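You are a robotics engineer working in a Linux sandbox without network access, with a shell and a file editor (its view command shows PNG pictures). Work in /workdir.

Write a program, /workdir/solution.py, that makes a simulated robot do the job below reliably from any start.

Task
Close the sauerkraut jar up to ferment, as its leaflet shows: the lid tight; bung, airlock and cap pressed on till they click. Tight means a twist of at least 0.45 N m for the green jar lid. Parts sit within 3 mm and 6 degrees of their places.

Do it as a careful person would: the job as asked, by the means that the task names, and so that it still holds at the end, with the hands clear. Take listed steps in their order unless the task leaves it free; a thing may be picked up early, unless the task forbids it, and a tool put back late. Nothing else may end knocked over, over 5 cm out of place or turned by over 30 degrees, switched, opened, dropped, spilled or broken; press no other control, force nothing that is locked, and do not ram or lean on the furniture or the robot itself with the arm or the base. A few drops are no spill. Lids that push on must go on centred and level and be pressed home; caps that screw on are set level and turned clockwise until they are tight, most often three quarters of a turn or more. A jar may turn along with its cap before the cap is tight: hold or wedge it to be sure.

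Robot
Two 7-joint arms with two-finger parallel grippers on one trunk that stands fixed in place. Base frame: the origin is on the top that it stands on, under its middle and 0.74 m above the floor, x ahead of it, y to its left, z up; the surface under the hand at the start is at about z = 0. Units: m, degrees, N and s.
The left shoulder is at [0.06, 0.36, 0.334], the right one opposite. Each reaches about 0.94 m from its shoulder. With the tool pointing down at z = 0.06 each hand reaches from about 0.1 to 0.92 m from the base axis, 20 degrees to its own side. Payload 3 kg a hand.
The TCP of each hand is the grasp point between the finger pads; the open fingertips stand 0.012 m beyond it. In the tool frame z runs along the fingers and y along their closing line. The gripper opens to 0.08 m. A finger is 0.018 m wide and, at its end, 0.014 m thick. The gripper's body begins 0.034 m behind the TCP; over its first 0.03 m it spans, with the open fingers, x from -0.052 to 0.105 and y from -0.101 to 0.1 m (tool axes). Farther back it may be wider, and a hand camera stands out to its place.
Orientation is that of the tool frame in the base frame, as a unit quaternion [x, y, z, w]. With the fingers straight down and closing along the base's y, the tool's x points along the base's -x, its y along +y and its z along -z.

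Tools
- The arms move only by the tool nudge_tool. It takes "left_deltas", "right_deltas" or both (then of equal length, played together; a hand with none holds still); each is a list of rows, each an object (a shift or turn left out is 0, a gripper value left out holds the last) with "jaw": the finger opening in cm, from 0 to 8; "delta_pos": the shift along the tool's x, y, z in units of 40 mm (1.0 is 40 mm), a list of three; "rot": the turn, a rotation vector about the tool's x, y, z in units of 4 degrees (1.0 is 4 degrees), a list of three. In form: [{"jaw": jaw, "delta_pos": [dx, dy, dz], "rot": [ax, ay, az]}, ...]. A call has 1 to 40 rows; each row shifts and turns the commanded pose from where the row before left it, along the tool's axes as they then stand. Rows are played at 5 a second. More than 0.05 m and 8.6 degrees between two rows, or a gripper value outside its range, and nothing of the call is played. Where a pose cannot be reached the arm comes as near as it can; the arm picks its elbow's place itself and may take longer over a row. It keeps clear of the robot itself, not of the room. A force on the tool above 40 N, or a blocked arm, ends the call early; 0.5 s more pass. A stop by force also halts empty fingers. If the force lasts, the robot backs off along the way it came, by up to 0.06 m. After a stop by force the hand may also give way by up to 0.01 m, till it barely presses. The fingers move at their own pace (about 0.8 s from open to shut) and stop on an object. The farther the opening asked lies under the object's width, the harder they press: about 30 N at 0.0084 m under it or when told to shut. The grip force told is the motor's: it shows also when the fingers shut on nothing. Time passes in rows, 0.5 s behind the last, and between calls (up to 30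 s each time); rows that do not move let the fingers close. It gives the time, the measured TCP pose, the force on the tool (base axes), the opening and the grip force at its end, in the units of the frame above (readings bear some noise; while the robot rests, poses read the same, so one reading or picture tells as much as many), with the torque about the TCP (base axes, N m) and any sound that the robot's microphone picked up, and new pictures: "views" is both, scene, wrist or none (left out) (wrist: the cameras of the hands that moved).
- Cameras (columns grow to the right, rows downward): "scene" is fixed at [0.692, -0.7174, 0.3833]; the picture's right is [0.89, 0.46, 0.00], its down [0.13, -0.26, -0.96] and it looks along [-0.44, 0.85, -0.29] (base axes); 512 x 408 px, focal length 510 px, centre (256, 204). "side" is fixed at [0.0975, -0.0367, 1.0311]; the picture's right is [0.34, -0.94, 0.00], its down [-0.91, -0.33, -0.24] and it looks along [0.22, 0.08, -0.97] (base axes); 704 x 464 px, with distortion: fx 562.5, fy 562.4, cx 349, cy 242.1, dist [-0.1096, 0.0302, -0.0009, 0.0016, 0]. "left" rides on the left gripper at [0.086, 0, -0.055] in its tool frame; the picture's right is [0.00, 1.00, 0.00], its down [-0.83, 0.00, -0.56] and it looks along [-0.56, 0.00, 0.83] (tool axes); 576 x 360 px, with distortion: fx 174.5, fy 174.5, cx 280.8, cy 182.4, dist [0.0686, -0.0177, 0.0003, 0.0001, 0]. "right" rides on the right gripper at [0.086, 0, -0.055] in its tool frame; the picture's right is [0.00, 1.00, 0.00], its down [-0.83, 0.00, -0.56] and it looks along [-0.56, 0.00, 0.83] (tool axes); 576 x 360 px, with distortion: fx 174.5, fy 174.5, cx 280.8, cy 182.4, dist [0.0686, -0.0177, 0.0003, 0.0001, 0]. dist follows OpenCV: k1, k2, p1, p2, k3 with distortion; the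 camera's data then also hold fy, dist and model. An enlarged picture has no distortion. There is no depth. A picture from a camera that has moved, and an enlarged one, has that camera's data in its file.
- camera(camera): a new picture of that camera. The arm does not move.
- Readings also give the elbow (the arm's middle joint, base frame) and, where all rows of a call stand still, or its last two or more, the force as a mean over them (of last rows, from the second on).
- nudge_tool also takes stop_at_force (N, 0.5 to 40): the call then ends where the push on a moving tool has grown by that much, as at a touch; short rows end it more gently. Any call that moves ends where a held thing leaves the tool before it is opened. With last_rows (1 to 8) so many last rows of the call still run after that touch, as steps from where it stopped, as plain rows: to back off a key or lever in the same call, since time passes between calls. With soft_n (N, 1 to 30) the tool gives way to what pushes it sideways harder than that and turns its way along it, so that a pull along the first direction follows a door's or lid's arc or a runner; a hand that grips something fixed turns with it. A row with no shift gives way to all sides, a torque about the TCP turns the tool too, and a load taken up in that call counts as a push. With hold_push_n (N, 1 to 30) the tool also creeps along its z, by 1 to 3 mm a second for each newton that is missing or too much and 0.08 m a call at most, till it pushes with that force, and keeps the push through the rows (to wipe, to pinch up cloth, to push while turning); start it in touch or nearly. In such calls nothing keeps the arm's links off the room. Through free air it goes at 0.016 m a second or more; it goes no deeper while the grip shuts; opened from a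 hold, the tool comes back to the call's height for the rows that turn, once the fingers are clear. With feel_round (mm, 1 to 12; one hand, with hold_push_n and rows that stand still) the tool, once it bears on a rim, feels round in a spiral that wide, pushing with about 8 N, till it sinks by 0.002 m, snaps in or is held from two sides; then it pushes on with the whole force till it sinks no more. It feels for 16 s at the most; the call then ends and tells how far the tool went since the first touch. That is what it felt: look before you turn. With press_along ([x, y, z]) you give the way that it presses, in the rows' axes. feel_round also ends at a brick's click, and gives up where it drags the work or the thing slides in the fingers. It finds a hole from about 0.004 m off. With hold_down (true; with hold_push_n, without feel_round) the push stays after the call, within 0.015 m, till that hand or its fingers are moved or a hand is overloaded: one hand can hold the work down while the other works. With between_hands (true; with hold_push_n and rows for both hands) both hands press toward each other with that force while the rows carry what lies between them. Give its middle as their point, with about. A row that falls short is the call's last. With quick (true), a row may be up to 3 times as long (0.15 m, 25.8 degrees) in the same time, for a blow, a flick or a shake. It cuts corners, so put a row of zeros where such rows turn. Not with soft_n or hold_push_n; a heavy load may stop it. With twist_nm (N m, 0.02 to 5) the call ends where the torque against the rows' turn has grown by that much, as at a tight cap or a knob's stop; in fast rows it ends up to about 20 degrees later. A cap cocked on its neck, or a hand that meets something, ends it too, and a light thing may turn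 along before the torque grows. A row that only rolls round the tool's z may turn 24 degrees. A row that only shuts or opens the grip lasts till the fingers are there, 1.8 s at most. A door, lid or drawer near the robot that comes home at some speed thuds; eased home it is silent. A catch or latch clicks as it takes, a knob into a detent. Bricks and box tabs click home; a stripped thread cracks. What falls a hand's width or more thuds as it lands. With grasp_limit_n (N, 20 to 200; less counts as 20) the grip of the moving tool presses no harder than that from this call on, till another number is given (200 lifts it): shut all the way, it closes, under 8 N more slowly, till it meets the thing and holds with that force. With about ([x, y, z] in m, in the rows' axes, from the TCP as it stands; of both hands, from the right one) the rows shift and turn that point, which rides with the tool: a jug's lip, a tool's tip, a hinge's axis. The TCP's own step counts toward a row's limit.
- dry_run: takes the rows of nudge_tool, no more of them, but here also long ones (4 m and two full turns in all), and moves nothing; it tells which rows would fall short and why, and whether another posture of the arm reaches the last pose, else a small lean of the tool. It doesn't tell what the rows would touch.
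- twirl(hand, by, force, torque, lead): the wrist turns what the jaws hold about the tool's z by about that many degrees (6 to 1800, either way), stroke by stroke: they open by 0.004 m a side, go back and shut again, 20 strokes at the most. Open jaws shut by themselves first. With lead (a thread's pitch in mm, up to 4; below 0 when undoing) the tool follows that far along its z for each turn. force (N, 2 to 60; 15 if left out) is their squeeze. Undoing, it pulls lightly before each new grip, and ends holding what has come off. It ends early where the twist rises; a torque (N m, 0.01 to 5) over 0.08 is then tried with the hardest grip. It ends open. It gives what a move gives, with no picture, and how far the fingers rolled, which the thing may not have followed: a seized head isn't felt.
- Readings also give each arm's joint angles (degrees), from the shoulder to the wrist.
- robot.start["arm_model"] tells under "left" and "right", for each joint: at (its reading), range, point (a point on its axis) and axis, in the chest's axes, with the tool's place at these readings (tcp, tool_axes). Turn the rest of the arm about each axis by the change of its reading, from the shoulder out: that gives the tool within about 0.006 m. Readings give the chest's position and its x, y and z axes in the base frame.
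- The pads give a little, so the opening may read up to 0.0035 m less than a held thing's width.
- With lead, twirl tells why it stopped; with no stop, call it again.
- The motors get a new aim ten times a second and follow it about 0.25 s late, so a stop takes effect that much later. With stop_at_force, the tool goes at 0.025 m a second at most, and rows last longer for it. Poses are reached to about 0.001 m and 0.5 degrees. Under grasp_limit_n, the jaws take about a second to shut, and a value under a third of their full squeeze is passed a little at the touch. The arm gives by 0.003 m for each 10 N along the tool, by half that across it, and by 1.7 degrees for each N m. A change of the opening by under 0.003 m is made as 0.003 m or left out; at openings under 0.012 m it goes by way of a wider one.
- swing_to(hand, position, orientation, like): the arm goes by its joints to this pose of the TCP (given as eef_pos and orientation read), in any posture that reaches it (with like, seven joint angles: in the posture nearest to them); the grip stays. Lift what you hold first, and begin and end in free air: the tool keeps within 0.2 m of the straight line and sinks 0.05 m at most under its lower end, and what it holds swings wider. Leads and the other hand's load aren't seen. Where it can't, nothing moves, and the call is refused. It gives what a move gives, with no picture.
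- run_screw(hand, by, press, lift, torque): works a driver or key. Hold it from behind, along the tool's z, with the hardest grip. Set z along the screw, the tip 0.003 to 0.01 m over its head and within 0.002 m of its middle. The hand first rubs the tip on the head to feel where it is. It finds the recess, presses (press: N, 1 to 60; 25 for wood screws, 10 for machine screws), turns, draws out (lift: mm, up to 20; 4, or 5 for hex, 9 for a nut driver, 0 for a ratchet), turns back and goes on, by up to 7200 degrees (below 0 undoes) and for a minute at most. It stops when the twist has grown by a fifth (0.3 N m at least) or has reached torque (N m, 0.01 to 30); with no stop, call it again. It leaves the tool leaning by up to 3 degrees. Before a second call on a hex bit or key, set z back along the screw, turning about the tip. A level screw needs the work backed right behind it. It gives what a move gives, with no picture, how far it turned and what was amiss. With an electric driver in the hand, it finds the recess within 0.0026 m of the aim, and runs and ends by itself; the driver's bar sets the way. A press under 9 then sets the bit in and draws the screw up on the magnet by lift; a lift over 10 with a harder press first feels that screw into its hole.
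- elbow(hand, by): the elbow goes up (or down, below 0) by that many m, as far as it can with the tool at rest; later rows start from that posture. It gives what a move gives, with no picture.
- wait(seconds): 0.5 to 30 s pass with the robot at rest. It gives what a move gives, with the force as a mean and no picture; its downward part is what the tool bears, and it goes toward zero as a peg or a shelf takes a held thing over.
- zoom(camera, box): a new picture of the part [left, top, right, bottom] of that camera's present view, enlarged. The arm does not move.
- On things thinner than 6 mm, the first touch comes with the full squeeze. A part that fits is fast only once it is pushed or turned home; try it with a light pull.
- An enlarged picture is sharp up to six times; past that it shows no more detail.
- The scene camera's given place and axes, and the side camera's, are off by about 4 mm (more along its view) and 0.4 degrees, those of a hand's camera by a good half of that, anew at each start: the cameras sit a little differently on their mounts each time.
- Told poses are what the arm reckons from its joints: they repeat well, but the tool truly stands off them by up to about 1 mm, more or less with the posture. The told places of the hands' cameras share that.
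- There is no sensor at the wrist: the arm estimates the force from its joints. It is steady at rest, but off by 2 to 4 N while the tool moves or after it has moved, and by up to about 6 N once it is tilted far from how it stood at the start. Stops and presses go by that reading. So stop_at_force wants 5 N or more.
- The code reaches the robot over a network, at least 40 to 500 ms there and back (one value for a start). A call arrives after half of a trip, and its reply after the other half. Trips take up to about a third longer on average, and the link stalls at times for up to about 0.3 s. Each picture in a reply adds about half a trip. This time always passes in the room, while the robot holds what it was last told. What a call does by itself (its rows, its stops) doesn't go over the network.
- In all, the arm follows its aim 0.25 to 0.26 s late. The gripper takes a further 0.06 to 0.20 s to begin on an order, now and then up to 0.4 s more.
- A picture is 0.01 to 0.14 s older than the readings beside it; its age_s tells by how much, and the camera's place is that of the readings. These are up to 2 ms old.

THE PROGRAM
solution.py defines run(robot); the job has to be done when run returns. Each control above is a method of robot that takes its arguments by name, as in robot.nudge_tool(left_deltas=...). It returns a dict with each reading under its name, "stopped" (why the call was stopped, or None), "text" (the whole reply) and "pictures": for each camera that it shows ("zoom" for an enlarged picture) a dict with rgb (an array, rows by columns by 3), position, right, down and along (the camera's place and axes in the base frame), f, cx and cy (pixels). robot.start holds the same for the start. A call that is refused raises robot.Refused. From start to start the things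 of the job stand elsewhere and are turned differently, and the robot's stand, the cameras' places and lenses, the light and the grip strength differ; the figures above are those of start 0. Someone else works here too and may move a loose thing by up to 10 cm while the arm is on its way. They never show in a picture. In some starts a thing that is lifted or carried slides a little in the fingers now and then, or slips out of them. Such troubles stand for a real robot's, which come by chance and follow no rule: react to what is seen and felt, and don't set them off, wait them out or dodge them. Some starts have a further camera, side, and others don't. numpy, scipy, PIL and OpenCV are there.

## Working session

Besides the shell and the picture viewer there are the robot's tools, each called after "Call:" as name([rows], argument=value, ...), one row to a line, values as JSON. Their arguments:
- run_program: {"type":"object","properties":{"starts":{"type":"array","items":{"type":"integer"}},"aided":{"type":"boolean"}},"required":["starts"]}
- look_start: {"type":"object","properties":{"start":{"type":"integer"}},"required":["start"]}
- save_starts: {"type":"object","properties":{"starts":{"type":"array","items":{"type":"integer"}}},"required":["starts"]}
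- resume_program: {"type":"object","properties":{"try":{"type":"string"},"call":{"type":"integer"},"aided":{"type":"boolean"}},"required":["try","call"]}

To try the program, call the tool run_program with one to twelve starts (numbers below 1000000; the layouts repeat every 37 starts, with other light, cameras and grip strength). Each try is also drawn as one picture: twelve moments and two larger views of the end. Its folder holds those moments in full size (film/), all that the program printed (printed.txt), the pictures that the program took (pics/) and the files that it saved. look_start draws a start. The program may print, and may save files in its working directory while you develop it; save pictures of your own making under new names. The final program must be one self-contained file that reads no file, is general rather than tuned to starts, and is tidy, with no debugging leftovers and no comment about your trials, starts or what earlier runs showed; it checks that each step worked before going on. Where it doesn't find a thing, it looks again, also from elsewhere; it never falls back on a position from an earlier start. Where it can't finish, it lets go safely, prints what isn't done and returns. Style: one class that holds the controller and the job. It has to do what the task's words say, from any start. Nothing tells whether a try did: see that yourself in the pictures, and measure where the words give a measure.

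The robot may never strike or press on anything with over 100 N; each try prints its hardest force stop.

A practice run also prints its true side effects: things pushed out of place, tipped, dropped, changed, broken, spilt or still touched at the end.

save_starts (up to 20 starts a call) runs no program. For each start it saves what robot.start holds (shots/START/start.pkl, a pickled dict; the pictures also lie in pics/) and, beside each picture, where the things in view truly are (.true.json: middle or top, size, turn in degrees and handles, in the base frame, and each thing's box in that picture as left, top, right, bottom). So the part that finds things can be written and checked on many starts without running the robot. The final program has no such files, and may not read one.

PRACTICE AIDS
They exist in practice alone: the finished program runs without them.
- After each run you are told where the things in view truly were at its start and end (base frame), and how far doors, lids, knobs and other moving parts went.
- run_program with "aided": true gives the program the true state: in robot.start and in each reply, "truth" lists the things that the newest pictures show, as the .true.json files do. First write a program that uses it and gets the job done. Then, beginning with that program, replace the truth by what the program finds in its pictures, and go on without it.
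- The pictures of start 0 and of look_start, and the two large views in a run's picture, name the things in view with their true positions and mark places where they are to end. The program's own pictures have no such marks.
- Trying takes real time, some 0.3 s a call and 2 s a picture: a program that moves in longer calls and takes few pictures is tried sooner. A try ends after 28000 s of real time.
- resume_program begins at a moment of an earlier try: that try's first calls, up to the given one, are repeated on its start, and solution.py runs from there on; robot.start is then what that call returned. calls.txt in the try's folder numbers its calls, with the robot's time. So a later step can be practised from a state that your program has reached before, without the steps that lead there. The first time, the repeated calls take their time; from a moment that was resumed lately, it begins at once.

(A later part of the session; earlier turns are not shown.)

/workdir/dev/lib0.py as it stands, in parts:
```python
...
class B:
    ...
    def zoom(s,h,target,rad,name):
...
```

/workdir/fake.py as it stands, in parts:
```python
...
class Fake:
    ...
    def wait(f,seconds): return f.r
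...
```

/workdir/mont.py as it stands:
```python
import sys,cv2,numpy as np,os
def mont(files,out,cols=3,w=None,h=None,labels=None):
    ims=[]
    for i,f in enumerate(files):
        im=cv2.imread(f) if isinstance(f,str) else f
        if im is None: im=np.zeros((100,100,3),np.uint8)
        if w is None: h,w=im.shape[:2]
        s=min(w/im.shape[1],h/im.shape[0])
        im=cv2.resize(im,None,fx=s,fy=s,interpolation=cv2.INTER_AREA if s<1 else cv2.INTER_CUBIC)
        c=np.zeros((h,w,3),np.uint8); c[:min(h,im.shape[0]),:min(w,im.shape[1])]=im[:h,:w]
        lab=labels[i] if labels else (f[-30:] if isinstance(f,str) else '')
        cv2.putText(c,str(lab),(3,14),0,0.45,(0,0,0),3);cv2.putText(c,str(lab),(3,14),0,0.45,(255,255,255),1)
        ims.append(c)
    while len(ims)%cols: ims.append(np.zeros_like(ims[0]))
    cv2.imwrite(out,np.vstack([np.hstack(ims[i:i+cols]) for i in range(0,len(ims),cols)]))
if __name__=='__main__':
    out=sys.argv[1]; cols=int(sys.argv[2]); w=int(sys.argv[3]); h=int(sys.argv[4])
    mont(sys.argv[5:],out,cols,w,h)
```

```bash
cd /workdir && sed -n 272,302p src/g_job.py; cat src/e_move.py | sed -n 1,135p; ls runs/166_start242/pics | sed -n 40,140p | grep png | tr '\n' ' '
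```

```text
            tool = self.holding(rest)
            depth = min(DROP + 0.002, self.hand_room(tool, self.load.width + 0.007) - 0.001)
            self.glide(hand, shift(Z * -depth) @ tool, 0.002, stop_at_force=6)
            self.let_go()
            self.poses[name][2, 3] -= underside(name, self.poses[name])
            return
        raise self.Trouble(f'there is no place to lay the {name} down')

    def let_go(self):
        hand, name = self.load.hand, self.load.name
        self.poses[name], width = self.placed()[name], self.load.width
        self.load = None
        self.set_jaws(hand, width + 0.007)
        self.lift(hand, 0.06)
        self.set_jaws(hand, 0.08)

    # ----- Pressing it home -----

    def upright(self, hand, point):
        """The tool pose at a point, pointing down and rolled as it is now."""
        tool = self.tool(hand)
        return shift(point) @ swivel(tool[:3, 2], -Z) @ shift(-tool[:3, 3]) @ tool

    def posture_over(self, hand, point):
        """A posture, with the hand pointing down, from which it can come down to a point."""
        tracks = shift([point + Z * 0.055, point]) @ (SPINS @ POINTING_DOWN)[:, None]
        return self.best_posture(hand, tracks, np.zeros(len(tracks)))[2]

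    def hover(self, hand):
        """Brings a hand, pointing down, over the jar and all that is on it."""
        top, tool = np.array([*self.poses['jar'][:2, 3], self.stack_top()]), self.tool(hand)
class Fermenter:
    """The controller and the job."""

    class Trouble(Exception):
        """A step did not work."""

    def __init__(self, robot):
        self.robot = robot
        self.reading = robot.start
        self.lens = dict(robot.start['pictures'])
        self.camera = {hand: CAMERA for hand in HANDS}
        self.wood = {}
        self.poses = {}
        self.stack = []
        self.load = None
        self.hand = None
        self.shunned = {hand: [] for hand in HANDS}
        self.unseen_height = 0.27
        self.settled = True
        self.clicked = False
        self.slid = False
        self.thread_left = THREAD
        self.random = np.random.default_rng(0)

    # ----- Readings and plain moves -----

    def call(self, control, **arguments):
        self.reading = getattr(self.robot, control)(**arguments)
        self.settled = control == 'wait'
        self.clicked |= any(sound in self.reading['text'] for sound in ('snap', 'click'))
        if self.load and not self.holds(self.load.hand, self.load.width):
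            self.lose_load()
        return self.reading

    def holds(self, hand, width):
        """Whether the fingers press on something of about this width."""
        return (-0.012 < self.opening(hand) - width < 0.003 and self.opening(hand) > 0.003
                and self.reading[f'{hand}_grip_force'] > 3)

    def lose_load(self):
        """Notes that the load has fallen: onto its seat if it hung over it, else onto the table."""
        name, pose = self.load.name, self.placed()[self.load.name]
        if self.off_seat(name)[0] < 0.01:
            self.poses[name] = self.seat(name, STEPS[name].loose)
            self.stack.append(name)
        else:
            self.poses[name] = shift(Z * (BOARD / 2 - underside(name, pose))) @ pose
        self.load = None
        raise self.Trouble(f'the {name} has slipped out of the fingers')

    def tool(self, hand):
        pose = shift(self.reading[f'{hand}_eef_pos'])
        pose[:3, :3] = Rotation.from_quat(self.reading[f'{hand}_orientation']).as_matrix()
        return pose

    def joints(self, hand):
        return np.array(self.reading[f'{hand}_joint angles'])

    def opening(self, hand):
        return self.reading[f'{hand}_opening']

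    def force(self, hand):
        return np.array(self.reading[f'{hand}_ft_force'])

    def twist(self, hand):
        return self.reading[f'{hand}_torque'][2]

    def play(self, hand, rows, **options):
        """Plays rows till their end or a stop; tells whether they were stopped."""
        for first in range(0, len(rows), 40):
            if self.call('nudge_tool', **{f'{hand}_deltas': rows[first:first + 40]},
                         **options)['stopped']:
                return True
        return False

    def rows_to(self, hand, target, step):
        way = np.linalg.inv(self.tool(hand)) @ target
        offset, rotation = way[:3, 3], turn_of(way)
        count = int(max(np.linalg.norm(offset) / step, np.linalg.norm(rotation) / 6)) + 1
        turns = Rotation.from_rotvec(np.outer(np.arange(count), rotation / count), degrees=True)
        return [{'delta_pos': part.tolist(), 'rot': (rotation / count / 4).tolist()}
                for part in turns.inv().apply(offset / count / 0.04)]

    def glide(self, hand, target, step=0.015, **options):
        """Moves the tool along a straight line; tells whether it was stopped."""
        return self.play(hand, self.rows_to(hand, target, step), **options)

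    def set_jaws(self, hand, opening, grip=FULL_GRIP):
        rows = [{'jaw': float(np.clip(opening * 100, 0, 8))}]
        if self.play(hand, rows, grasp_limit_n=grip):
            self.play(hand, rows)

    def lift(self, hand, height):
        self.glide(hand, shift(way_out(self.tool(hand)) * height) @ self.tool(hand))

    def lean_on(self, hand, newtons, roll=0):
        """One small step toward a push of so many newtons straight down; tells if it was stopped.

        The arm sags outward under the load, which would tip the jar. So the step leans toward
        the shoulder, and gives way to what pushes it sideways. A roll follows the lid's thread."""
        force, tool = self.force(hand), self.tool(hand)
        inward = unit((SHOULDER[hand] - tool[:3, 3]) * [1, 1, 0])
        depth = np.clip((newtons - force[2]) * 0.00015, -0.003, 0.0025)
        step = depth * (0.2 * inward - Z) + force * [0.00006, 0.00006, 0] - PITCH * roll / 360 * Z
        row = {'delta_pos': (step @ tool[:3, :3] / 0.08).tolist(), 'rot': [0, 0, roll / 8]}
        return self.play(hand, [row, row])

    def bear_on(self, hand, newtons):
        """Pushes down in small steps till the push is that hard, or something clicks home."""
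        for _ in range(20):
            if self.clicked or self.force(hand)[2] > newtons - 2 or self.lean_on(hand, newtons):
                return

    def lift_off(self, hand):
        """Ends a push the way that it came, so that the jar is not drawn sideways, and lifts."""
        for _ in range(8):
            if self.force(hand)[2] < 7 or self.lean_on(hand, 0):
                break
        self.glide(hand, shift(Z * 0.008) @ self.tool(hand), 0.003)
        self.lift(hand, 0.04)
        self.set_jaws(hand, 0.08)

    # ----- Room to move in -----

    def gap(self, points, skip=()):
        """How far points are from the table and the things on it."""
        gap = points[..., 2] - self.unseen_height
        low = points[..., 2] < 0.4
        nearest, points = gap[low], points[low]
        for name, pose in self.poses.items():
            if name not in skip:
                nearest = np.minimum(nearest, distance(SHAPES[name], local(pose, points)))
        gap[low] = nearest
        return gap

023_zoom.png 024_zoom.png 032_zoom.png 033_zoom.png 034_zoom.png 035_zoom.png 036_zoom.png 037_zoom.png 038_zoom.png 045_zoom.png 051_zoom.png 066_zoom.png 067_zoom.png 079_zoom.png 080_zoom.png 083_zoom.png 084_zoom.png 088_zoom.png 089_zoom.png 094_zoom.png 100_zoom.png 101_zoom.png 102_zoom.png 103_zoom.png 105_zoom.png 108_zoom.png 109_zoom.png 110_zoom.png 111_zoom.png 113_zoom.png 116_zoom.png 117_zoom.png 118_zoom.png 127_zoom.png 128_zoom.png 135_zoom.png 136_zoom.png 137_zoom.png 138_zoom.png 139_zoom.png 143_zoom.png 144_zoom.png 145_zoom.png 146_zoom.png 147_zoom.png 154_zoom.png 155_zoom.png 156_zoom.png 157_zoom.png 158_zoom.png 166_zoom.png 
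```

```bash
cd /workdir && P=runs/166_start242/pics; python mont.py m.png 3 520 400 $P/051_zoom.png $P/066_zoom.png $P/067_zoom.png $P/079_zoom.png $P/080_zoom.png $P/083_zoom.png runs/166_start242/film/01_37s.png runs/166_start242/film/02_86s.png runs/166_start242/film/03_124s.png; sed -n 30,46p runs/166_start242/calls.txt
```

```text
30 31.6 s zoom
31 32.2 s zoom
32 33.0 s zoom
33 34.3 s zoom
34 36.6 s swing_to
35 39.3 s swing_to
36 41.3 s swing_to
37 42.5 s wait
38 42.6 s zoom
39 47.3 s swing_to
40 49.4 s swing_to
41 51.5 s swing_to
42 52.7 s wait
43 52.8 s zoom
44 54.6 s nudge_tool
45 57.0 s nudge_tool
46 59.5 s nudge_tool
```

View /workdir/m.png

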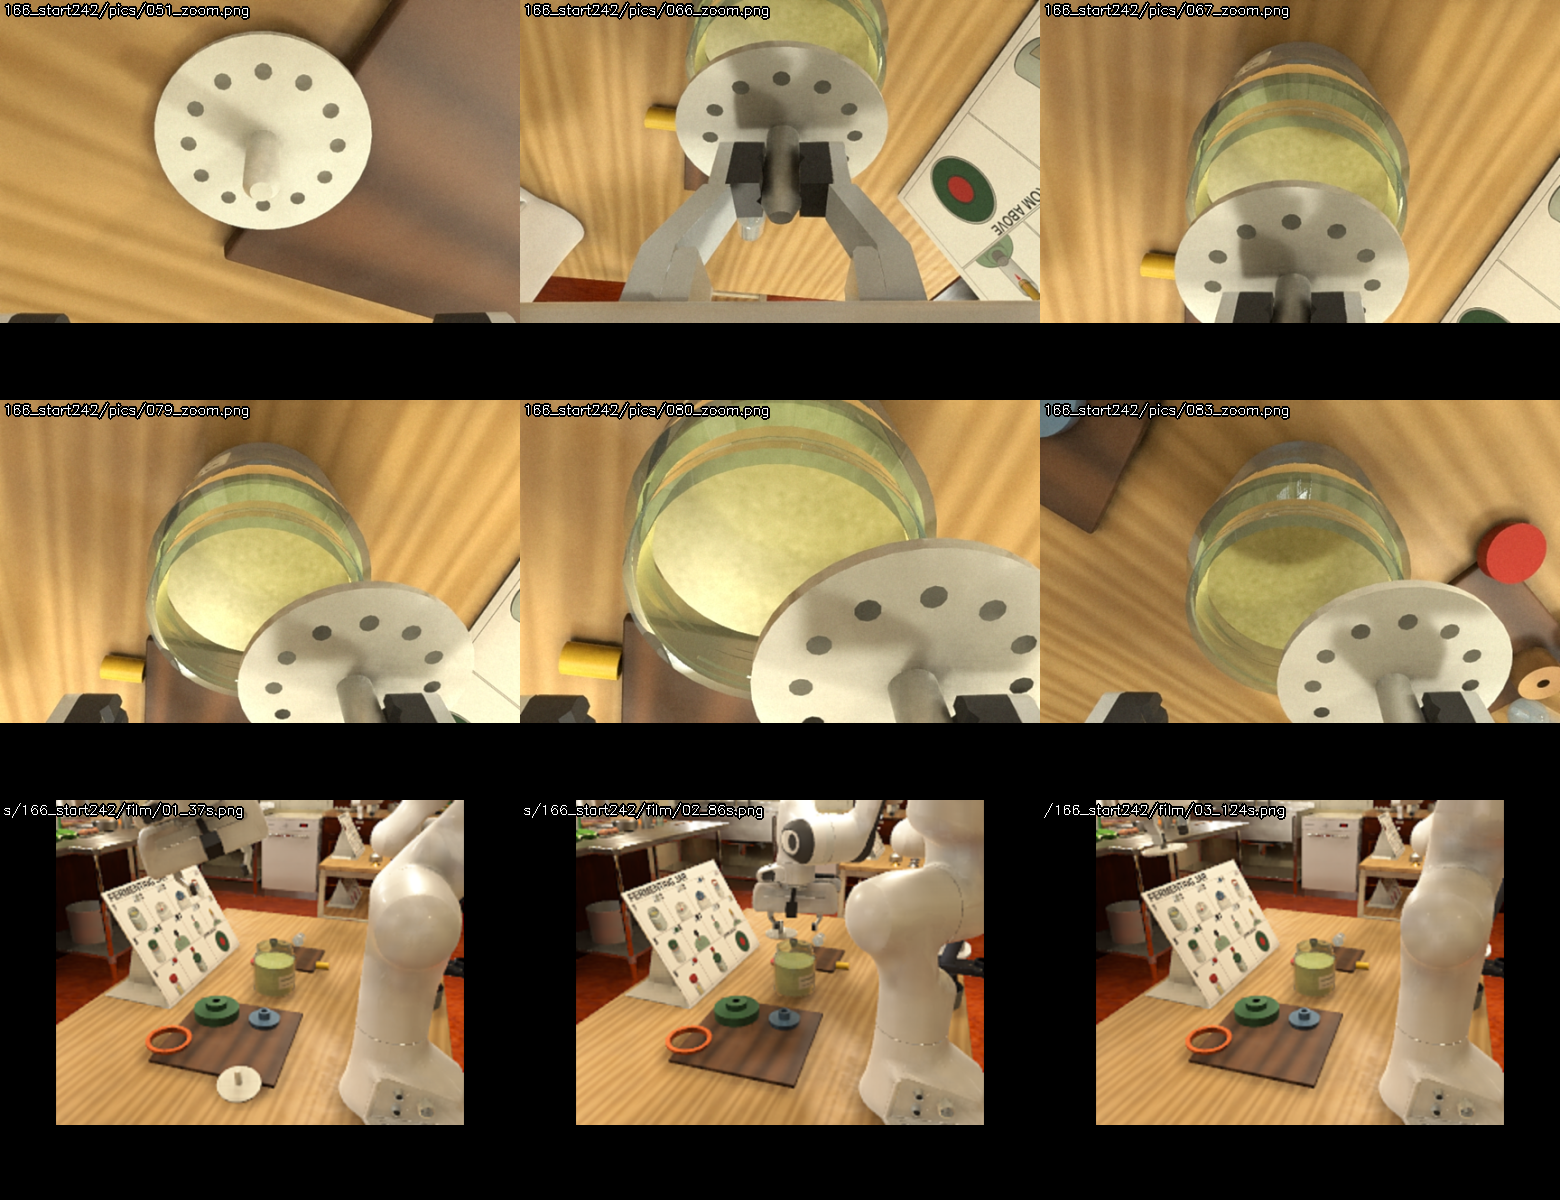

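```bash
cd /workdir && cat runs/166_start242/pics/066_zoom.json | head -30; cat mk.sh; cat mkres.py; ls dev; cat dev/log.py | head -60; sed -n 1,125p src/f_find.py
```

```text
{"position": [0.3332, 0.1414, 0.2281], "right": [0.977, 0.2131, -0.0036], "down": [0.1787, -0.8096, 0.5592], "along": [0.1163, -0.5469, -0.8291], "f": 331.5, "cx": 305.7, "cy": 72.6, "age_s": 0.04}#!/bin/bash
# mk.sh [extra dev files]: builds solution.py
cd /workdir; cat src/[a-z]_*.py "$@" > solution.py; python -c "import ast;ast.parse(open('solution.py').read())"
# mkres.py SNAPGLOB 'body of MAIN' : builds a resume program
import sys,glob,pickle,base64,zlib,os,numpy as np
f=glob.glob(sys.argv[1])[0]; d=pickle.load(open(f,'rb')); d.pop('reading')
d['lens']={h:d['lens'][h] for h in ('left','right')}
for h in d['lens']: d['lens'][h]['rgb']=d['lens'][h]['rgb'].shape
n=int(os.path.basename(f)[1:4])
open('dev/_res.py','w').write('''import base64,zlib
BLOB=%r
def run(robot):
    robot.start.setdefault('pictures',{})
    s=Dev(robot); s.__dict__.update(pickle.loads(zlib.decompress(base64.b64decode(BLOB))))
    for h in s.lens: s.lens[h]['rgb']=np.zeros(s.lens[h]['rgb'],np.uint8)
    s.robot.n=%d; s.settled=False
    try: MAIN(s)
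    except Exception as e:
        s.log(traceback.format_exc()[-500:]); s.snap('fail'); print('FAILED',repr(e))
    final(s)
def MAIN(s):
'''%(base64.b64encode(zlib.compress(pickle.dumps(d))),n)+''.join('    '+l+'\n' for l in sys.argv[2].split('\n')))
os.system('./mk.sh dev/log.py dev/peek.py dev/_res.py'); print('resume',f.split('/')[1],n)
_r.py
_res.py
collect.py
e1.py
e2.py
e3.py
e4.py
e5.py
e6.py
e7.py
e8.py
exp.py
exp2.py
exp3.py
flip.py
force.py
kin0.py
lean.py
lib0.py
log.py
peek.py
push.py
two.py
x1.txt
x2.txt
x3.txt
x4.txt
x5.py
x6.txt
x7.txt


# ---------------- development wrapper ----------------
import pickle,time,sys,traceback
NAMES={'jar':'sauerkraut jar','guard':'cabbage guard','weight':'stoneware weight','seal':'jar seal','lid':'green jar lid','bung':'rubber bung','body':'airlock body','bell':'airlock bell','cap':'airlock cap','large board':'jar parts board','small board':'airlock board','leaflet':'fermenting jar leaflet'}
np.set_printoptions(precision=1,suppress=True,linewidth=200)
class Proxy:
    def __init__(p,robot): p.r=robot; p.n=0; p.start=robot.start; p.Refused=robot.Refused; p.truth={}; p.off=np.zeros(2); p.note(robot.start)
    def note(p,r):
        for t in r.get('truth') or []:
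            o=p.truth.get(t['name']); p.truth[t['name']]=t
            if o and np.linalg.norm(np.subtract(o['centre'],t['centre']))>0.004 and 's' in p.__dict__:
                k=[k for k in NAMES if NAMES[k]==t['name']][0]
                if not (p.s.load and p.s.load.name==k) and not (k in STEPS and o['centre'][2]>0.1): p.s.log('!! MOVED',k,o['centre'],o['tilt'],'->',t['centre'],t['tilt'])
        if 's' in p.__dict__ and 'guard' in p.s.stack and r.get('truth') and NAMES['guard'] in p.truth:
            o=np.round(np.subtract(p.truth[NAMES['guard']]['centre'],p.truth[NAMES['jar']]['centre'])[:2]*1000)
            if np.abs(o-p.off).max()>1.5: p.off=o; p.s.log('!! GUARD',o)
    def __getattr__(p,k):
        def f(**a):
            try: r=getattr(p.r,k)(**a)
            except p.Refused as e: p.s.log('   refused',k,a.get('hand'),np.array(a.get('like',0)),str(e)[:130]); raise
            p.n+=1; p.note(r); return r
        return f
STATE=('slid','hand','thread_left','clicked','camera','wood','poses','stack','load','unseen_height')
class Dev(Fermenter):
    def __init__(s,robot):
        Fermenter.__init__(s,Proxy(robot)); s.nv=0; s.troubles=[]; s.g=open('swings.txt','w'); s.robot.s=s; s.f=open('log.txt','w')
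    def log(s,*a): print('[%d %.0f]'%(s.robot.n,s.reading['clock']),*a,file=s.f,flush=True)
    def mark(s,t): s.log('*',t)
    def state(s): return pickle.loads(pickle.dumps({k:getattr(s,k) for k in STATE}))
    def snap(s,tag):
        pickle.dump(dict(s.state(),reading={k:v for k,v in s.reading.items() if k!='pictures'},lens={h:{k:v for k,v in s.lens[h].items()} for h in HANDS}),open('s%03d_%s.pkl'%(s.robot.n,tag),'wb'))
    def call(s,control,**a):
        r=Fermenter.call(s,control,**a)
        if control=='swing_to': print(s.robot.n,a['hand'],np.array(a['like']),s.joints(a['hand']),file=s.g,flush=True)
        h=a.get('hand') or ('left' if 'left_deltas' in a else 'right')
        extra=[l[:260] for l in r['text'].split('\n') if l.strip() and not l.startswith(('clock','stops so far','head pan','left_','right_','chest','left joints','right joints','stopped'))]
        if r['stopped'] or extra or 'hold_push_n' in a: s.log('  ',control,h,{k:v for k,v in a.items() if 'deltas' not in k and k not in('position','orientation','like')},(r['stopped'] or '')[:70],extra,'F',s.force(h),'T',r[h+'_torque'],'at',s.tool(h)[:3,3]*1000,*((s.opening(h),r[h+'_grip_force']) if 'left the' in (r['stopped'] or '') else ()))
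        return r
    def view(s,hand,shot):
        v=Fermenter.view(s,hand,shot); v.n=s.nv
        v.d=dict(shot,hand=hand,tool=s.tool(hand),opening=s.opening(hand),joints={h:s.joints(h) for h in HANDS},truth=dict(s.robot.truth),state=s.state())
        pickle.dump(v.d,open('v%03d.pkl'%s.nv,'wb')); s.nv+=1
        return v
    def best_fit(s,view,name,guesses,slack):
        t0=time.process_time(); r=p,sup,fill=Fermenter.best_fit(s,view,name,guesses,slack); ok=sup>(sys._getframe(1).f_locals['enough'] or 0.72-fill/5)
        by=sys._getframe(2).f_code.co_name
        view.d.update(name=name,guesses=guesses,slack=slack,result=p if ok else None,by=by); pickle.dump(view.d,open('v%03d.pkl'%view.n,'wb'))
        c=carry(p,SHAPES[name].middle[None]*(0.5/0.65 if name=='body' else 1))[0]; t=s.robot.truth.get(NAMES.get(name))
        if SHAPES[name].table is None: c=p[:3,3]; t=t and dict(t,centre=[*t['centre'][:2],0])
        s.log('v%d'%view.n,by,name,'OK' if ok else 'NO','sup %.2f fill %.2f'%(sup,fill),'at',c*1000,'tilt %.1f'%angle_between(p[:3,2],Z),*(('err',(c-t['centre'])*1000,t['tilt']) if t else ()),'%.1fs'%(time.process_time()-t0))
        return r
    def take(s,name,grip,tries):
        s.snap('take_'+name); s.log('take',name,grip.hand,'tcp',grip.pose[:3,3]*1000,'tilt %d'%round(np.degrees(np.arctan2(-grip.pose[2,0],-grip.pose[2,2]))),'open',grip.opening,grip.joints)
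        Fermenter.take(s,name,grip,tries); s.log('held',s.opening(grip.hand),s.reading[grip.hand+'_grip_force'])
    def set_jaws(s,hand,o,*a):
        Fermenter.set_jaws(s,hand,o,*a)
        if o==0: s.log('  shut',s.opening(hand),s.reading[hand+'_grip_force'])
    def check_load(s):
        old=s.load.pose; Fermenter.check_load(s); m=SHAPES[s.load.name].middle[None]
    def view(self, hand, shot):
        rgb = np.float32(shot['rgb'])
        view = SimpleNamespace(hand=hand, eye=self.eye(hand), focal=shot['f'], rgb=rgb,
                               centre=np.array([shot['cx'], shot['cy']]), field=edge_field(rgb),
                               free=np.ones(rgb.shape[:2], np.float32))
        view.paper = np.zeros_like(view.free)
        if 'leaflet' in self.poses:
            view.paper = silhouette(view, SHAPES['leaflet'], self.poses['leaflet'])
        view.free[:3] = view.free[-3:] = view.free[:, :3] = view.free[:, -3:] = 0
        for box in BLINDS:
            corners = np.transpose(grid(*box)) / 1000 + self.opening(hand) / 2 * Y
            for side in (1, -1):
                pixels = project(view, carry(self.tool(hand), corners * [1, side, 1]))[0]
                cv2.fillConvexPoly(view.free, cv2.convexHull(np.int32(pixels)), 0)
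        view.lines = view.field * (view.free / (np.linalg.norm(view.field, axis=-1) + 1))[..., None]
        return view

    def edges(self, view, name, pose):
        """The points and tangents of a thing's edges that would show at that pose."""
        shape, eye = SHAPES[name], view.eye[:3, 3]
        if shape.table is None:
            points, tangents = wire_edges(np.stack([shape.face, np.roll(shape.face, 1, 0)], 1), 40)
        else:
            points, tangents = round_edges(shape, local(pose, eye))
        points, tangents = carry(pose, points), tangents @ pose[:3, :3].T
        steps = np.arange(0.004, 0.16, 0.004)
        sights = points[:, None] + steps[:, None] * unit(eye - points)[:, None]
        seen = sample(view.free, project(view, points)[0][None])[0] > 0.99
        for other, place in self.placed().items():
            if other != name and seen.any() and SHAPES[other].table is not None:
                seen[seen] = distance(SHAPES[other], local(place, sights[seen])).min(1) > -0.0005
        return points[seen], tangents[seen]

    def placed(self):
        """The poses of all things, the one in the hand included."""
        if not self.load:
            return self.poses
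        return {**self.poses, self.load.name: self.tool(self.load.hand) @ self.load.pose}

    # ----- Finding things -----

    def likely_places(self, view, name, middle, radius, level):
        """Upright poses around a point at which the picture shows a thing's colour and size.

        The thin seal shows little of its colour, which is near the wood's, so its rim counts."""
        shape = SHAPES[name]
        x, y, yaw = grid(*[np.arange(-radius, radius, shape.spacing)] * 2, shape.yaws)
        near = np.hypot(x, y) < radius
        poses = shift(np.c_[x + middle[0], y + middle[1], 0 * x + level][near]) @ turn(Z, yaw[near])
        like = np.where(view.free > 0, likeness(view, self.wood[view.hand], shape.colour), -0.6)
        within, around = (values_at(like, project(view, carry(poses, points))[0]).mean(1)
                          for points in (shape.within, shape.around))
        scores = (within - around) / 2
        if name == 'seal':
            scores += 0.4 * rim_scores(view, shape.radius, shape.height + BOARD / 2, poses)
        middles = middle_of(name, poses)
        probes = middles * [1, 1, 0] + Z * (level + BOARD * (0.5 if 'board' in name else 1.2))
        for other, place in self.poses.items():
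            if other != name and not {name, other} <= set(self.stack):
                scores[distance(SHAPES[other], local(place, probes)) < -0.002] = -1
        for _ in range(4):
            best = scores.argmax()
            if scores[best] < 0.25:
                break
            yield poses[best]
            scores[np.linalg.norm(middles - middles[best], axis=1) < shape.reach] = -1

    def resting_poses(self, name, middle, level, spacing=15):
        """The ways in which a thing can lie on that level."""
        shape = SHAPES[name]
        return [shift([*middle[:2], level + height]) @ turn(Z, heading) @ turn(Y, tilt)
                @ shift(-shape.middle) for tilt, height in shape.rests
                for heading in np.arange(0, 360, spacing / max(np.sin(np.radians(tilt)), 0.01))]

    def best_matches(self, view, name, guesses, like, area):
        """The first few and the most telling of the guesses, each shifted to where it fits best."""
        shape, matches = SHAPES[name], []
        clues = shrink(np.dstack([like, view.lines]))
        for guess in guesses:
            pixels, _, _, doubled = edge_normals(view, *self.edges(view, name, guess))
            marks = np.dstack([silhouette(view, shape, guess) / area, np.zeros_like(view.lines)])
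            marks[pixels[:, 1].astype(int), pixels[:, 0].astype(int), 1:] = doubled / 130
            score, move = slide(view, clues, shrink(marks), middle_of(name, guess),
                                0.015 + shape.reach / 10)
            matches.append((score, move @ guess))
        ranked = sorted(matches[3:], key=lambda match: -match[0])
        return [pose for _, pose in matches[:3] + ranked[:6]]

    def best_fit(self, view, name, guesses, slack):
        """The pose that explains the picture best, with how well its edges and its colour show.

        slack is in mm and degrees, along the base's axes, or the tool's for a thing in the hand."""
        shape, slack = SHAPES[name], np.array(slack) / [1000, 1000, 1000, 1, 1, 1]
        like = likeness(view, self.wood[view.hand], shape.colour)
        held = bool(self.load) and self.load.name == name
        axes = self.tool(view.hand)[:3, :3] if held else np.eye(3)
        area = max(silhouette(view, shape, guesses[0]).sum(), 50)
        if not held:
            guesses = [guesses[0]] + self.best_matches(view, name, guesses, like, area)
        widest, fits = int(np.clip(np.sqrt(area) / 12, 5, 14)), []
        for start in guesses:
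            pose, support = fit_edges(view, lambda pose: self.edges(view, name, pose), start,
                                      shape.middle, slack, (widest, widest // 2 + 1, 3), axes)
            mask = silhouette(view, shape, pose) * view.free
            cover = (like * mask).sum()
            strayed = (30 * np.linalg.norm(middle_of(name, pose) - middle_of(name, guesses[0]))
                       + 0.015 * angle_between(pose[:3, 2], guesses[0][:3, 2]))
            merit = cover / area + (support - 0.4).sum() / 100 - held * strayed
            fits.append((merit, support.mean(), cover / max(mask.sum(), 50), pose))
        _, support, fill, pose = max(fits, key=lambda fit: fit[0])
        return pose, support, fill

    def look_at(self, hand, name, guesses, slack, enough=0.6):
        """A thing's pose from an enlarged picture of it; None if it is not near these guesses.

        enough is the share of its edges that has to show; with None, its colour counts too."""
        view = self.picture(hand, middle_of(name, guesses[0]), SHAPES[name].reach + 0.012)
        pose, support, fill = self.best_fit(view, name, guesses, slack)
        return pose if support > (enough or 0.72 - fill / 5) else None

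    def calibrate(self, hand):
        """Finds where the camera truly sits by its view of the fingers."""
        tool, (points, tangents) = self.tool(hand), pad_edges(self.opening(hand))
        view = self.picture(hand, tool[:3, 3], 0.058)
        pose, support = max(
```

```bash
cd /workdir && cat > solution.py <<'EOF'
import numpy as np
from PIL import Image
def run(robot):
    r = robot.start
    def show(tag, r):
        print(tag, [ (h, r[h+'_eef_pos'], r[h+'_opening'], r[h+'_grip_force'], r[h+'_ft_force']) for h in ('left','right')], r['stopped'])
        print(r['text'][:600])
    show('start', r)
    hand = 'left' if r['left_eef_pos'][2] < r['right_eef_pos'][2] else 'right'
    print(hand)
    def pic(tag):
        robot.wait(seconds=0.5)
        z = robot.zoom(camera=hand, box=[160, 130, 400, 330])
        Image.fromarray(z['pictures']['zoom']['rgb']).save(f'x_{tag}.png')
    pic('0')
    def go(rows, **k):
        r = robot.nudge_tool(**{hand+'_deltas': rows}, **k)
        return r
    show('open', go([{'jaw': 1.9}])); pic('1')
    show('open', go([{'jaw': 3.5}])); pic('2')
    show('shut', go([{'jaw': 0}], grasp_limit_n=20)); pic('3')
    show('open', go([{'jaw': 3.5}])); pic('4')
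    show('up', go([{'delta_pos': [0,0,-0.25]}]*2)); pic('5')
EOF
```

```text
(no output)
```

Call:
resume_program(try="166_start242", call=58)

```text
start 242: the program ran to its end; ended at 96 s after 17 calls; force stops 0; side effects: kraut guard is still touched; kraut guard does not stay where it was left; picture: runs/167_start242/film.png
truly, at the start (base frame, m): sauerkraut jar middle [0.352, 0.057, 0.059], turned -119.0 degrees; cabbage guard middle [0.296, 0.432, 0.024], turned -88.0 degrees; stoneware weight middle [0.319, 0.229, 0.024], turned -118.0 degrees; jar seal middle [0.475, 0.365, 0.015], turned 92.0 degrees; airlock bell middle [0.257, -0.098, 0.01], turned -90.0 degrees; green jar lid middle [0.43, 0.236, 0.028], turned -87.0 degrees; rubber bung middle [0.432, -0.187, 0.022], turned 149.0 degrees; airlock body middle [0.364, -0.234, 0.024], turned -164.0 degrees; airlock cap middle [0.44, -0.065, 0.012], turned 98.0 degrees; fermenting jar leaflet middle [0.641, 0.028, 0.133], turned -90.0 degrees; jar parts board middle [0.367, 0.293, 0.005], turned -87.0 degrees; airlock board middle [0.355, -0.14, 0.017], turned -90.0 degrees
truly, at the end (base frame, m): sauerkraut jar middle [0.352, 0.057, 0.059], turned -118.0 degrees; cabbage guard middle [0.357, 0.059, 0.119], turned -20.0 degrees; stoneware weight middle [0.319, 0.229, 0.024], turned -118.0 degrees; jar seal middle [0.475, 0.365, 0.015], turned 92.0 degrees; airlock bell middle [0.257, -0.098, 0.01], turned -90.0 degrees; green jar lid middle [0.43, 0.236, 0.028], turned -87.0 degrees; rubber bung middle [0.432, -0.187, 0.022], turned 149.0 degrees; airlock body middle [0.364, -0.234, 0.024], turned -164.0 degrees; airlock cap middle [0.44, -0.065, 0.012], turned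 98.0 degrees; airlock board middle [0.355, -0.14, 0.017], turned -90.0 degrees; jar parts board middle [0.367, 0.293, 0.005], turned -87.0 degrees; fermenting jar leaflet middle [0.641, 0.028, 0.133], turned -90.0 degrees

right_eef_pos: [0.2455, -0.7591, 0.3643]
right_orientation: [0.171, 0.985, -0.001, -0.001]
right_ft_force: [0.9, -1.7, 0.1]
right_mean force: [0.92, -1.71, 0.17]
right_torque: [0.21, 0.12, -0.05]
right_opening: 0.08
right_grip_force: 0.0
right_joint angles: [-65
shut [('left', [0.3483, 0.0585, 0.1055], 0.0115, 17.6, [1.0, 1.4, -0.7]), ('right', [0.2455, -0.759, 0.3643], 0.08, 0.0, [0.9, -1.8, 0.1])] None
clock: 88.8
left_eef_pos: [0.3483, 0.0585, 0.1055]
left_orientation: [0.63, 0.776, 0.008, 0.005]
left_ft_force: [1.0, 1.4, -0.7]
left_mean force: [1.05, 1.45, -0.83]
left_torque: [0.07, -0.1, 0.11]
left_opening: 0.0115
left_grip_force: 17.6
left_joint angles: [45.9, 5.6, 0.3, 153.4, -2.9, 20.6, -29.1]
left_elbow: [0.1379, 0.2791, 0.641]
right_eef_pos: [0.2455, -0.759, 0.3643]
right_orientation: [0.171, 0.985, -0.001, -0.001]
right_ft_force: [0.9, -1.8, 0.1]
right_mean force: [0.91, -1.7, 0.16]
right_torque: [0.2, 0.11, -0.04]
right_opening: 0.08
right_grip_force: 0.0
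right_joint angles: [-65.2
open [('left', [0.3483, 0.0585, 0.1054], 0.0347, 0.0, [1.1, 1.4, -1.1]), ('right', [0.2455, -0.759, 0.3643], 0.08, 0.0, [0.9, -1.6, 0.1])] None
clock: 91.5
left_eef_pos: [0.3483, 0.0585, 0.1054]
left_orientation: [0.63, 0.776, 0.008, 0.005]
left_ft_force: [1.1, 1.4, -1.1]
left_mean force: [1.09, 1.44, -1.0]
left_torque: [0.05, -0.11, 0.11]
left_opening: 0.0347
left_grip_force: 0.0
left_joint angles: [45.9, 5.6, 0.3, 153.3, -2.9, 20.6, -29.1]
left_elbow: [0.1377, 0.279, 0.6401]
right_eef_pos: [0.2455, -0.759, 0.3643]
right_orientation: [0.171, 0.985, -0.001, -0.001]
right_ft_force: [0.9, -1.6, 0.1]
right_mean force: [0.91, -1.69, 0.14]
right_torque: [0.21, 0.12, -0.04]
right_opening: 0.08
right_grip_force: 0.0
right_joint angles: [-65.
up [('left', [0.3477, 0.0585, 0.1251], 0.0345, 0.0, [-0.5, 0.3, -1.2]), ('right', [0.2455, -0.7591, 0.3642], 0.08, 0.0, [0.9, -1.7, 0.1])] None
clock: 94.1
left_eef_pos: [0.3477, 0.0585, 0.1251]
left_orientation: [0.63, 0.777, 0.007, 0.005]
left_ft_force: [-0.5, 0.3, -1.2]
left_torque: [0.06, -0.19, 0.01]
left_opening: 0.0345
left_grip_force: 0.0
left_joint angles: [45.8, 2.0, 0.6, 153.6, -2.4, 24.0, -29.6]
left_elbow: [0.1241, 0.293, 0.647]
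right_eef_pos: [0.2455, -0.7591, 0.3642]
right_orientation: [0.171, 0.985, -0.001, -0.001]
right_ft_force: [0.9, -1.7, 0.1]
right_torque: [0.2, 0.11, -0.05]
right_opening: 0.08
right_grip_force: 0.0
right_joint angles: [-65.2, -20.0, 0.2, 135.1, -0.1, 64.9, -45.3]
right_elbow: [0.0469, -0.3321, 0.
```

```bash
cd /workdir && cp solution_clean8.py solution.py; R=runs/167_start242; ls $R; python mont.py m.png 3 520 430 $R/x_0.png $R/x_1.png $R/x_2.png $R/x_3.png $R/x_4.png $R/x_5.png; grep -E "^(start|open|shut|up)" $R/printed.txt | cut -c1-120
```

```text
calls.txt
film
film.png
pics
printed.txt
solution.py
x_0.png
x_1.png
x_2.png
x_3.png
x_4.png
x_5.png
start [('left', [0.3484, 0.0582, 0.1057], 0.0114, 45.2, [0.4, 2.8, -1.1]), ('right', [0.2455, -0.759, 0.3643], 0.08, 0.1
open [('left', [0.3485, 0.0579, 0.1064], 0.0193, 0.1, [0.8, 2.0, 1.5]), ('right', [0.2455, -0.759, 0.3643], 0.08, 0.0, [
open [('left', [0.3482, 0.0585, 0.1055], 0.0354, 0.2, [1.0, 1.5, -1.0]), ('right', [0.2455, -0.7591, 0.3643], 0.08, 0.0,
shut [('left', [0.3483, 0.0585, 0.1055], 0.0115, 17.6, [1.0, 1.4, -0.7]), ('right', [0.2455, -0.759, 0.3643], 0.08, 0.0,
open [('left', [0.3483, 0.0585, 0.1054], 0.0347, 0.0, [1.1, 1.4, -1.1]), ('right', [0.2455, -0.759, 0.3643], 0.08, 0.0, 
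up [('left', [0.3477, 0.0585, 0.1251], 0.0345, 0.0, [-0.5, 0.3, -1.2]), ('right', [0.2455, -0.7591, 0.3642], 0.08, 0.0, 
```

View /workdir/m.png

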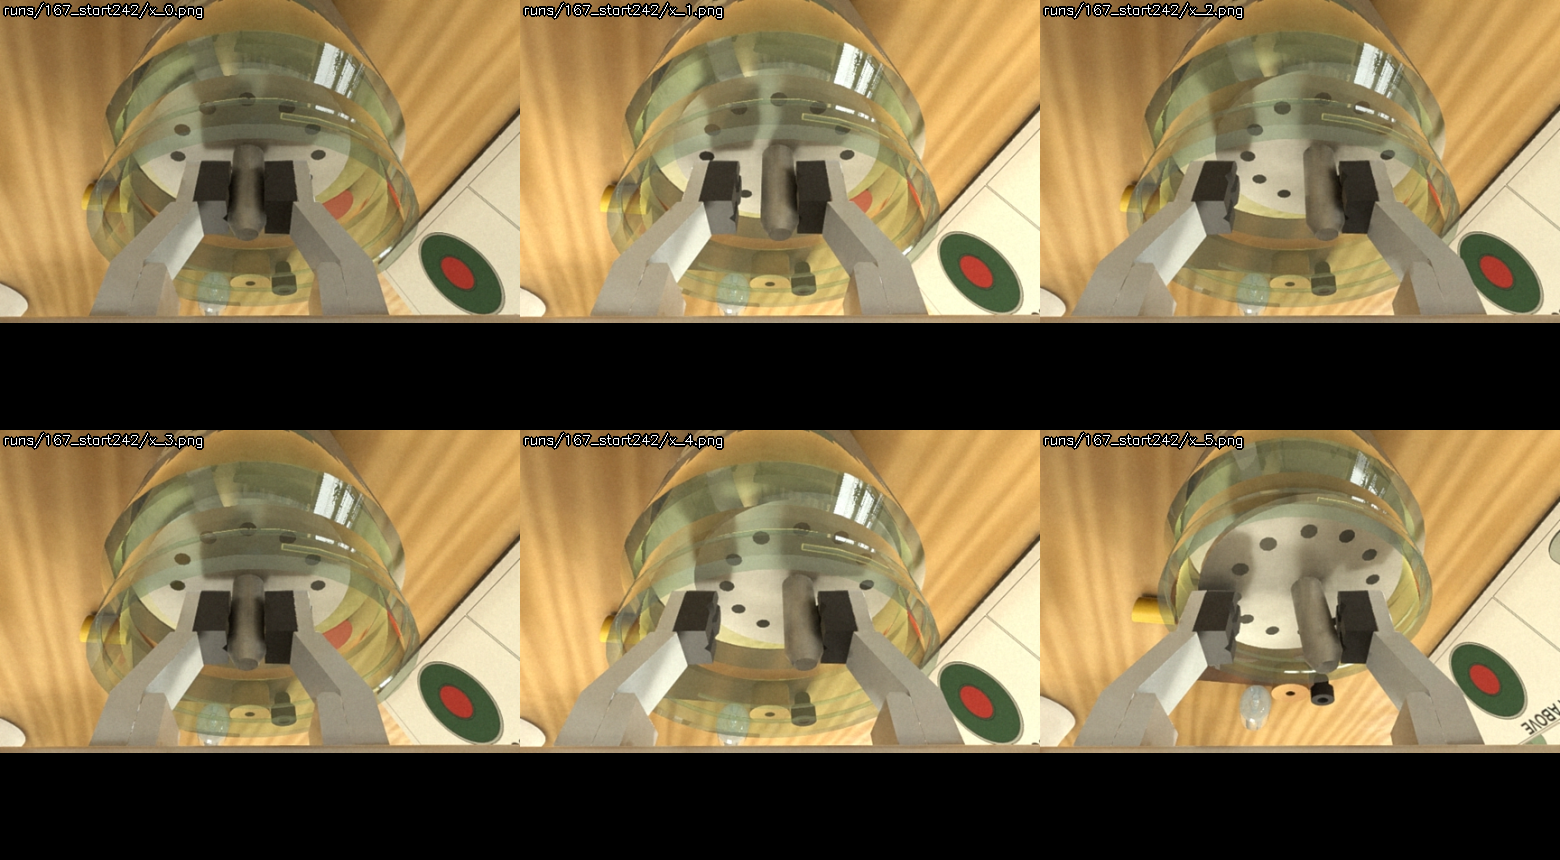

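```bash
cd /workdir && cat > solution.py <<'EOF'
import numpy as np
from PIL import Image
def run(robot):
    hand = 'left'
    n = [0]
    def go(rows, **k):
        return robot.nudge_tool(**{hand+'_deltas': rows}, **k)
    def show(tag, r):
        z = robot.zoom(camera=hand, box=[160, 130, 400, 330])
        Image.fromarray(z['pictures']['zoom']['rgb']).save(f'x_{n[0]}.png'); n[0] += 1
        t = {t['name']: t for t in z.get('truth') or []}
        g = t.get('cabbage guard'); j = t.get('sauerkraut jar')
        print('>>', tag, r[hand+'_eef_pos'], r[hand+'_opening'], r[hand+'_ft_force'], (r['stopped'] or '')[:30], g and (g['centre'], g['tilt']), j and j['centre'])
    show('open19', go([{'jaw': 1.9}]))
    show('roll', go([{'rot': [0,0,2]}]*5))
    show('open30', go([{'jaw': 3.0}]))
    show('open19', go([{'jaw': 1.9}]))
    show('rollback', go([{'rot': [0,0,-2]}]*5))
    show('down', go([{'delta_pos': [0,0,0.04]}]*4, stop_at_force=8))
    show('open30', go([{'jaw': 3.0}]))
    show('open40', go([{'jaw': 4.0}]))
    show('open46', go([{'jaw': 4.6}]))
    show('open52', go([{'jaw': 5.2}]))
    show('open30', go([{'jaw': 3.0}]))
    show('up', go([{'delta_pos': [0,0,-0.25]}]*3))
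EOF
```

```text
(no output)
```

Call:
resume_program(try="166_start242", call=58, aided=true)

```text
start 242: the program ran to its end; ended at 100 s after 24 calls; force stops 1, the hardest at 40 N; side effects: none; picture: runs/168_start242/film.png
truly, at the start (base frame, m): sauerkraut jar middle [0.352, 0.057, 0.059], turned -119.0 degrees; cabbage guard middle [0.296, 0.432, 0.024], turned -88.0 degrees; stoneware weight middle [0.319, 0.229, 0.024], turned -118.0 degrees; jar seal middle [0.475, 0.365, 0.015], turned 92.0 degrees; airlock bell middle [0.257, -0.098, 0.01], turned -90.0 degrees; green jar lid middle [0.43, 0.236, 0.028], turned -87.0 degrees; rubber bung middle [0.432, -0.187, 0.022], turned 149.0 degrees; airlock body middle [0.364, -0.234, 0.024], turned -164.0 degrees; airlock cap middle [0.44, -0.065, 0.012], turned 98.0 degrees; fermenting jar leaflet middle [0.641, 0.028, 0.133], turned -90.0 degrees; jar parts board middle [0.367, 0.293, 0.005], turned -87.0 degrees; airlock board middle [0.355, -0.14, 0.017], turned -90.0 degrees
truly, at the end (base frame, m): sauerkraut jar middle [0.352, 0.057, 0.059], turned -116.0 degrees; cabbage guard middle [0.358, 0.058, 0.098], turned -20.0 degrees; stoneware weight middle [0.319, 0.229, 0.024], turned -118.0 degrees; jar seal middle [0.475, 0.365, 0.015], turned 92.0 degrees; airlock bell middle [0.257, -0.098, 0.01], turned -90.0 degrees; green jar lid middle [0.43, 0.236, 0.028], turned -87.0 degrees; rubber bung middle [0.432, -0.187, 0.022], turned 149.0 degrees; airlock body middle [0.364, -0.234, 0.024], turned -164.0 degrees; airlock cap middle [0.44, -0.065, 0.012], turned 98.0 degrees; airlock board middle [0.355, -0.14, 0.017], turned -90.0 degrees; jar parts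 board middle [0.367, 0.293, 0.005], turned -87.0 degrees; fermenting jar leaflet middle [0.641, 0.028, 0.133], turned -90.0 degrees
>> open19 [0.3485, 0.0579, 0.1064] 0.0193 [0.6, 2.3, 1.9]  ([0.353, 0.057, 0.099], 2) [0.352, 0.057, 0.059]
>> roll [0.3484, 0.0586, 0.1055] 0.0193 [0.4, 1.6, -0.8]  ([0.351, 0.056, 0.098], 1) [0.352, 0.057, 0.059]
>> open30 [0.3483, 0.0586, 0.1055] 0.0304 [0.3, 1.1, -1.7]  ([0.356, 0.053, 0.098], 1) [0.352, 0.057, 0.059]
>> open19 [0.3484, 0.0585, 0.1055] 0.0193 [0.4, 1.0, -1.7]  ([0.351, 0.055, 0.098], 1) [0.352, 0.057, 0.059]
>> rollback [0.3483, 0.0585, 0.1055] 0.0193 [-0.3, 0.8, -0.7]  ([0.353, 0.058, 0.098], 1) [0.352, 0.057, 0.059]
>> down [0.3486, 0.0581, 0.1052] 0.0193 [0.7, 1.2, 0.1] stopped in row 4 (left hand):  ([0.353, 0.058, 0.098], 0) [0.352, 0.057, 0.059]
>> open30 [0.3487, 0.0581, 0.1052] 0.0304 [0.7, 1.6, -0.5]  ([0.359, 0.059, 0.098], 0) [0.352, 0.057, 0.059]
>> open40 [0.3489, 0.0578, 0.1063] 0.0398 [1.3, 1.6, 2.1]  ([0.363, 0.059, 0.099], 2) [0.351, 0.057, 0.059]
>> open46 [0.3496, 0.0574, 0.1092] 0.0447 [4.7, 2.7, 6.5]  ([0.365, 0.059, 0.102], 7) [0.351, 0.057, 0.059]
>> open52 [0.3494, 0.0573, 0.1123] 0.0524 [1.8, 0.0, -0.1] stopped in row 1 (left hand):  ([0.367, 0.06, 0.107], 15) [0.351, 0.057, 0.059]
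>> open30 [0.3495, 0.0573, 0.1123] 0.0303 [0.7, 1.0, -0.8]  ([0.358, 0.058, 0.098], 0) [0.352, 0.057, 0.059]
>> up [0.3495, 0.0576, 0.1426] 0.0303 [1.3, 0.2, -0.9]  ([0.358, 0.058, 0.098], 0) [0.352, 0.057, 0.059]
```

```bash
cd /workdir && grep -n "FULL_GRIP\s*=\|LIGHT_GRIP\s*=\|FULL_GRIP, LIGHT\|LIGHT_GRIP, FULL" src/*.py; grep -h "'guard': fitting" solution_clean*.py; cat > solution.py <<'EOF'
import numpy as np
from PIL import Image
LIMIT = 200
def run(robot):
    hand = 'left'
    n = [0]
    def go(rows, **k):
        return robot.nudge_tool(**{hand+'_deltas': rows}, **k)
    def show(tag, r):
        z = robot.zoom(camera=hand, box=[160, 130, 400, 330])
        Image.fromarray(z['pictures']['zoom']['rgb']).save(f'x_{n[0]}.png'); n[0] += 1
        t = {t['name']: t for t in z.get('truth') or []}
        g = t.get('cabbage guard')
        print('>>', tag, r[hand+'_eef_pos'], r[hand+'_opening'], r[hand+'_grip_force'], (r['stopped'] or '')[:30], g and (g['centre'], g['tilt']))
    show('start', robot.start)
    show('shut', go([{'jaw': 0}], grasp_limit_n=LIMIT))
    show('open30', go([{'jaw': 3.0}]))
    show('open50', go([{'jaw': 5.0}]))
EOF
```

```text
src/b_arm.py:20:LIGHT_GRIP, FULL_GRIP = 20, 200
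    'guard': fitting('jar', 80, 0, [(0, 12, 6, 33)], FULL_GRIP),
    'guard': fitting('jar', 80, 0, [(0, 12, 6, 33)], FULL_GRIP),
    'guard': fitting('jar', 80, 0, [(0, 12, 6, 33)], FULL_GRIP),
    'guard': fitting('jar', 80, 0, [(0, 12, 6, 33)], FULL_GRIP),
    'guard': fitting('jar', 80, 0, [(0, 12, 6, 33)], FULL_GRIP),
    'guard': fitting('jar', 80, 0, [(0, 12, 6, 33)], FULL_GRIP),
    'guard': fitting('jar', 80, 0, [(0, 12, 6, 33)], FULL_GRIP),
    'guard': fitting('jar', 80, 0, [(0, 12, 6, 33)], FULL_GRIP),
```

Call:
resume_program(try="166_start242", call=46, aided=true)

```text
start 242: the program ran to its end; ended at 64 s after 7 calls; force stops 0; side effects: none; picture: runs/169_start242/film.png
truly, at the start (base frame, m): sauerkraut jar middle [0.352, 0.057, 0.059], turned -119.0 degrees; cabbage guard middle [0.296, 0.432, 0.024], turned -88.0 degrees; stoneware weight middle [0.319, 0.229, 0.024], turned -118.0 degrees; jar seal middle [0.475, 0.365, 0.015], turned 92.0 degrees; airlock bell middle [0.257, -0.098, 0.01], turned -90.0 degrees; green jar lid middle [0.43, 0.236, 0.028], turned -87.0 degrees; rubber bung middle [0.432, -0.187, 0.022], turned 149.0 degrees; airlock body middle [0.364, -0.234, 0.024], turned -164.0 degrees; airlock cap middle [0.44, -0.065, 0.012], turned 98.0 degrees; fermenting jar leaflet middle [0.641, 0.028, 0.133], turned -90.0 degrees; jar parts board middle [0.367, 0.293, 0.005], turned -87.0 degrees; airlock board middle [0.355, -0.14, 0.017], turned -90.0 degrees
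truly, at the end (base frame, m): sauerkraut jar middle [0.352, 0.057, 0.059], turned -119.0 degrees; cabbage guard middle [0.297, 0.433, 0.024], turned -88.0 degrees; stoneware weight middle [0.319, 0.229, 0.024], turned -118.0 degrees; jar seal middle [0.475, 0.365, 0.015], turned 92.0 degrees; airlock bell middle [0.257, -0.098, 0.01], turned -90.0 degrees; green jar lid middle [0.43, 0.236, 0.028], turned -87.0 degrees; rubber bung middle [0.432, -0.187, 0.022], turned 149.0 degrees; airlock body middle [0.364, -0.234, 0.024], turned -164.0 degrees; airlock cap middle [0.44, -0.065, 0.012], turned 98.0 degrees; jar parts board middle [0.367, 0.293, 0.005], turned -87.0 degrees
>> start [0.2965, 0.4339, 0.0315] 0.0241 0.0  ([0.296, 0.432, 0.024], 10)
>> shut [0.2963, 0.4338, 0.0316] 0.0118 45.4  ([0.296, 0.433, 0.024], 10)
>> open30 [0.2973, 0.434, 0.0316] 0.0298 0.1  ([0.297, 0.433, 0.024], 10)
>> open50 [0.2973, 0.434, 0.0316] 0.0499 0.1  ([0.297, 0.433, 0.024], 10)
```

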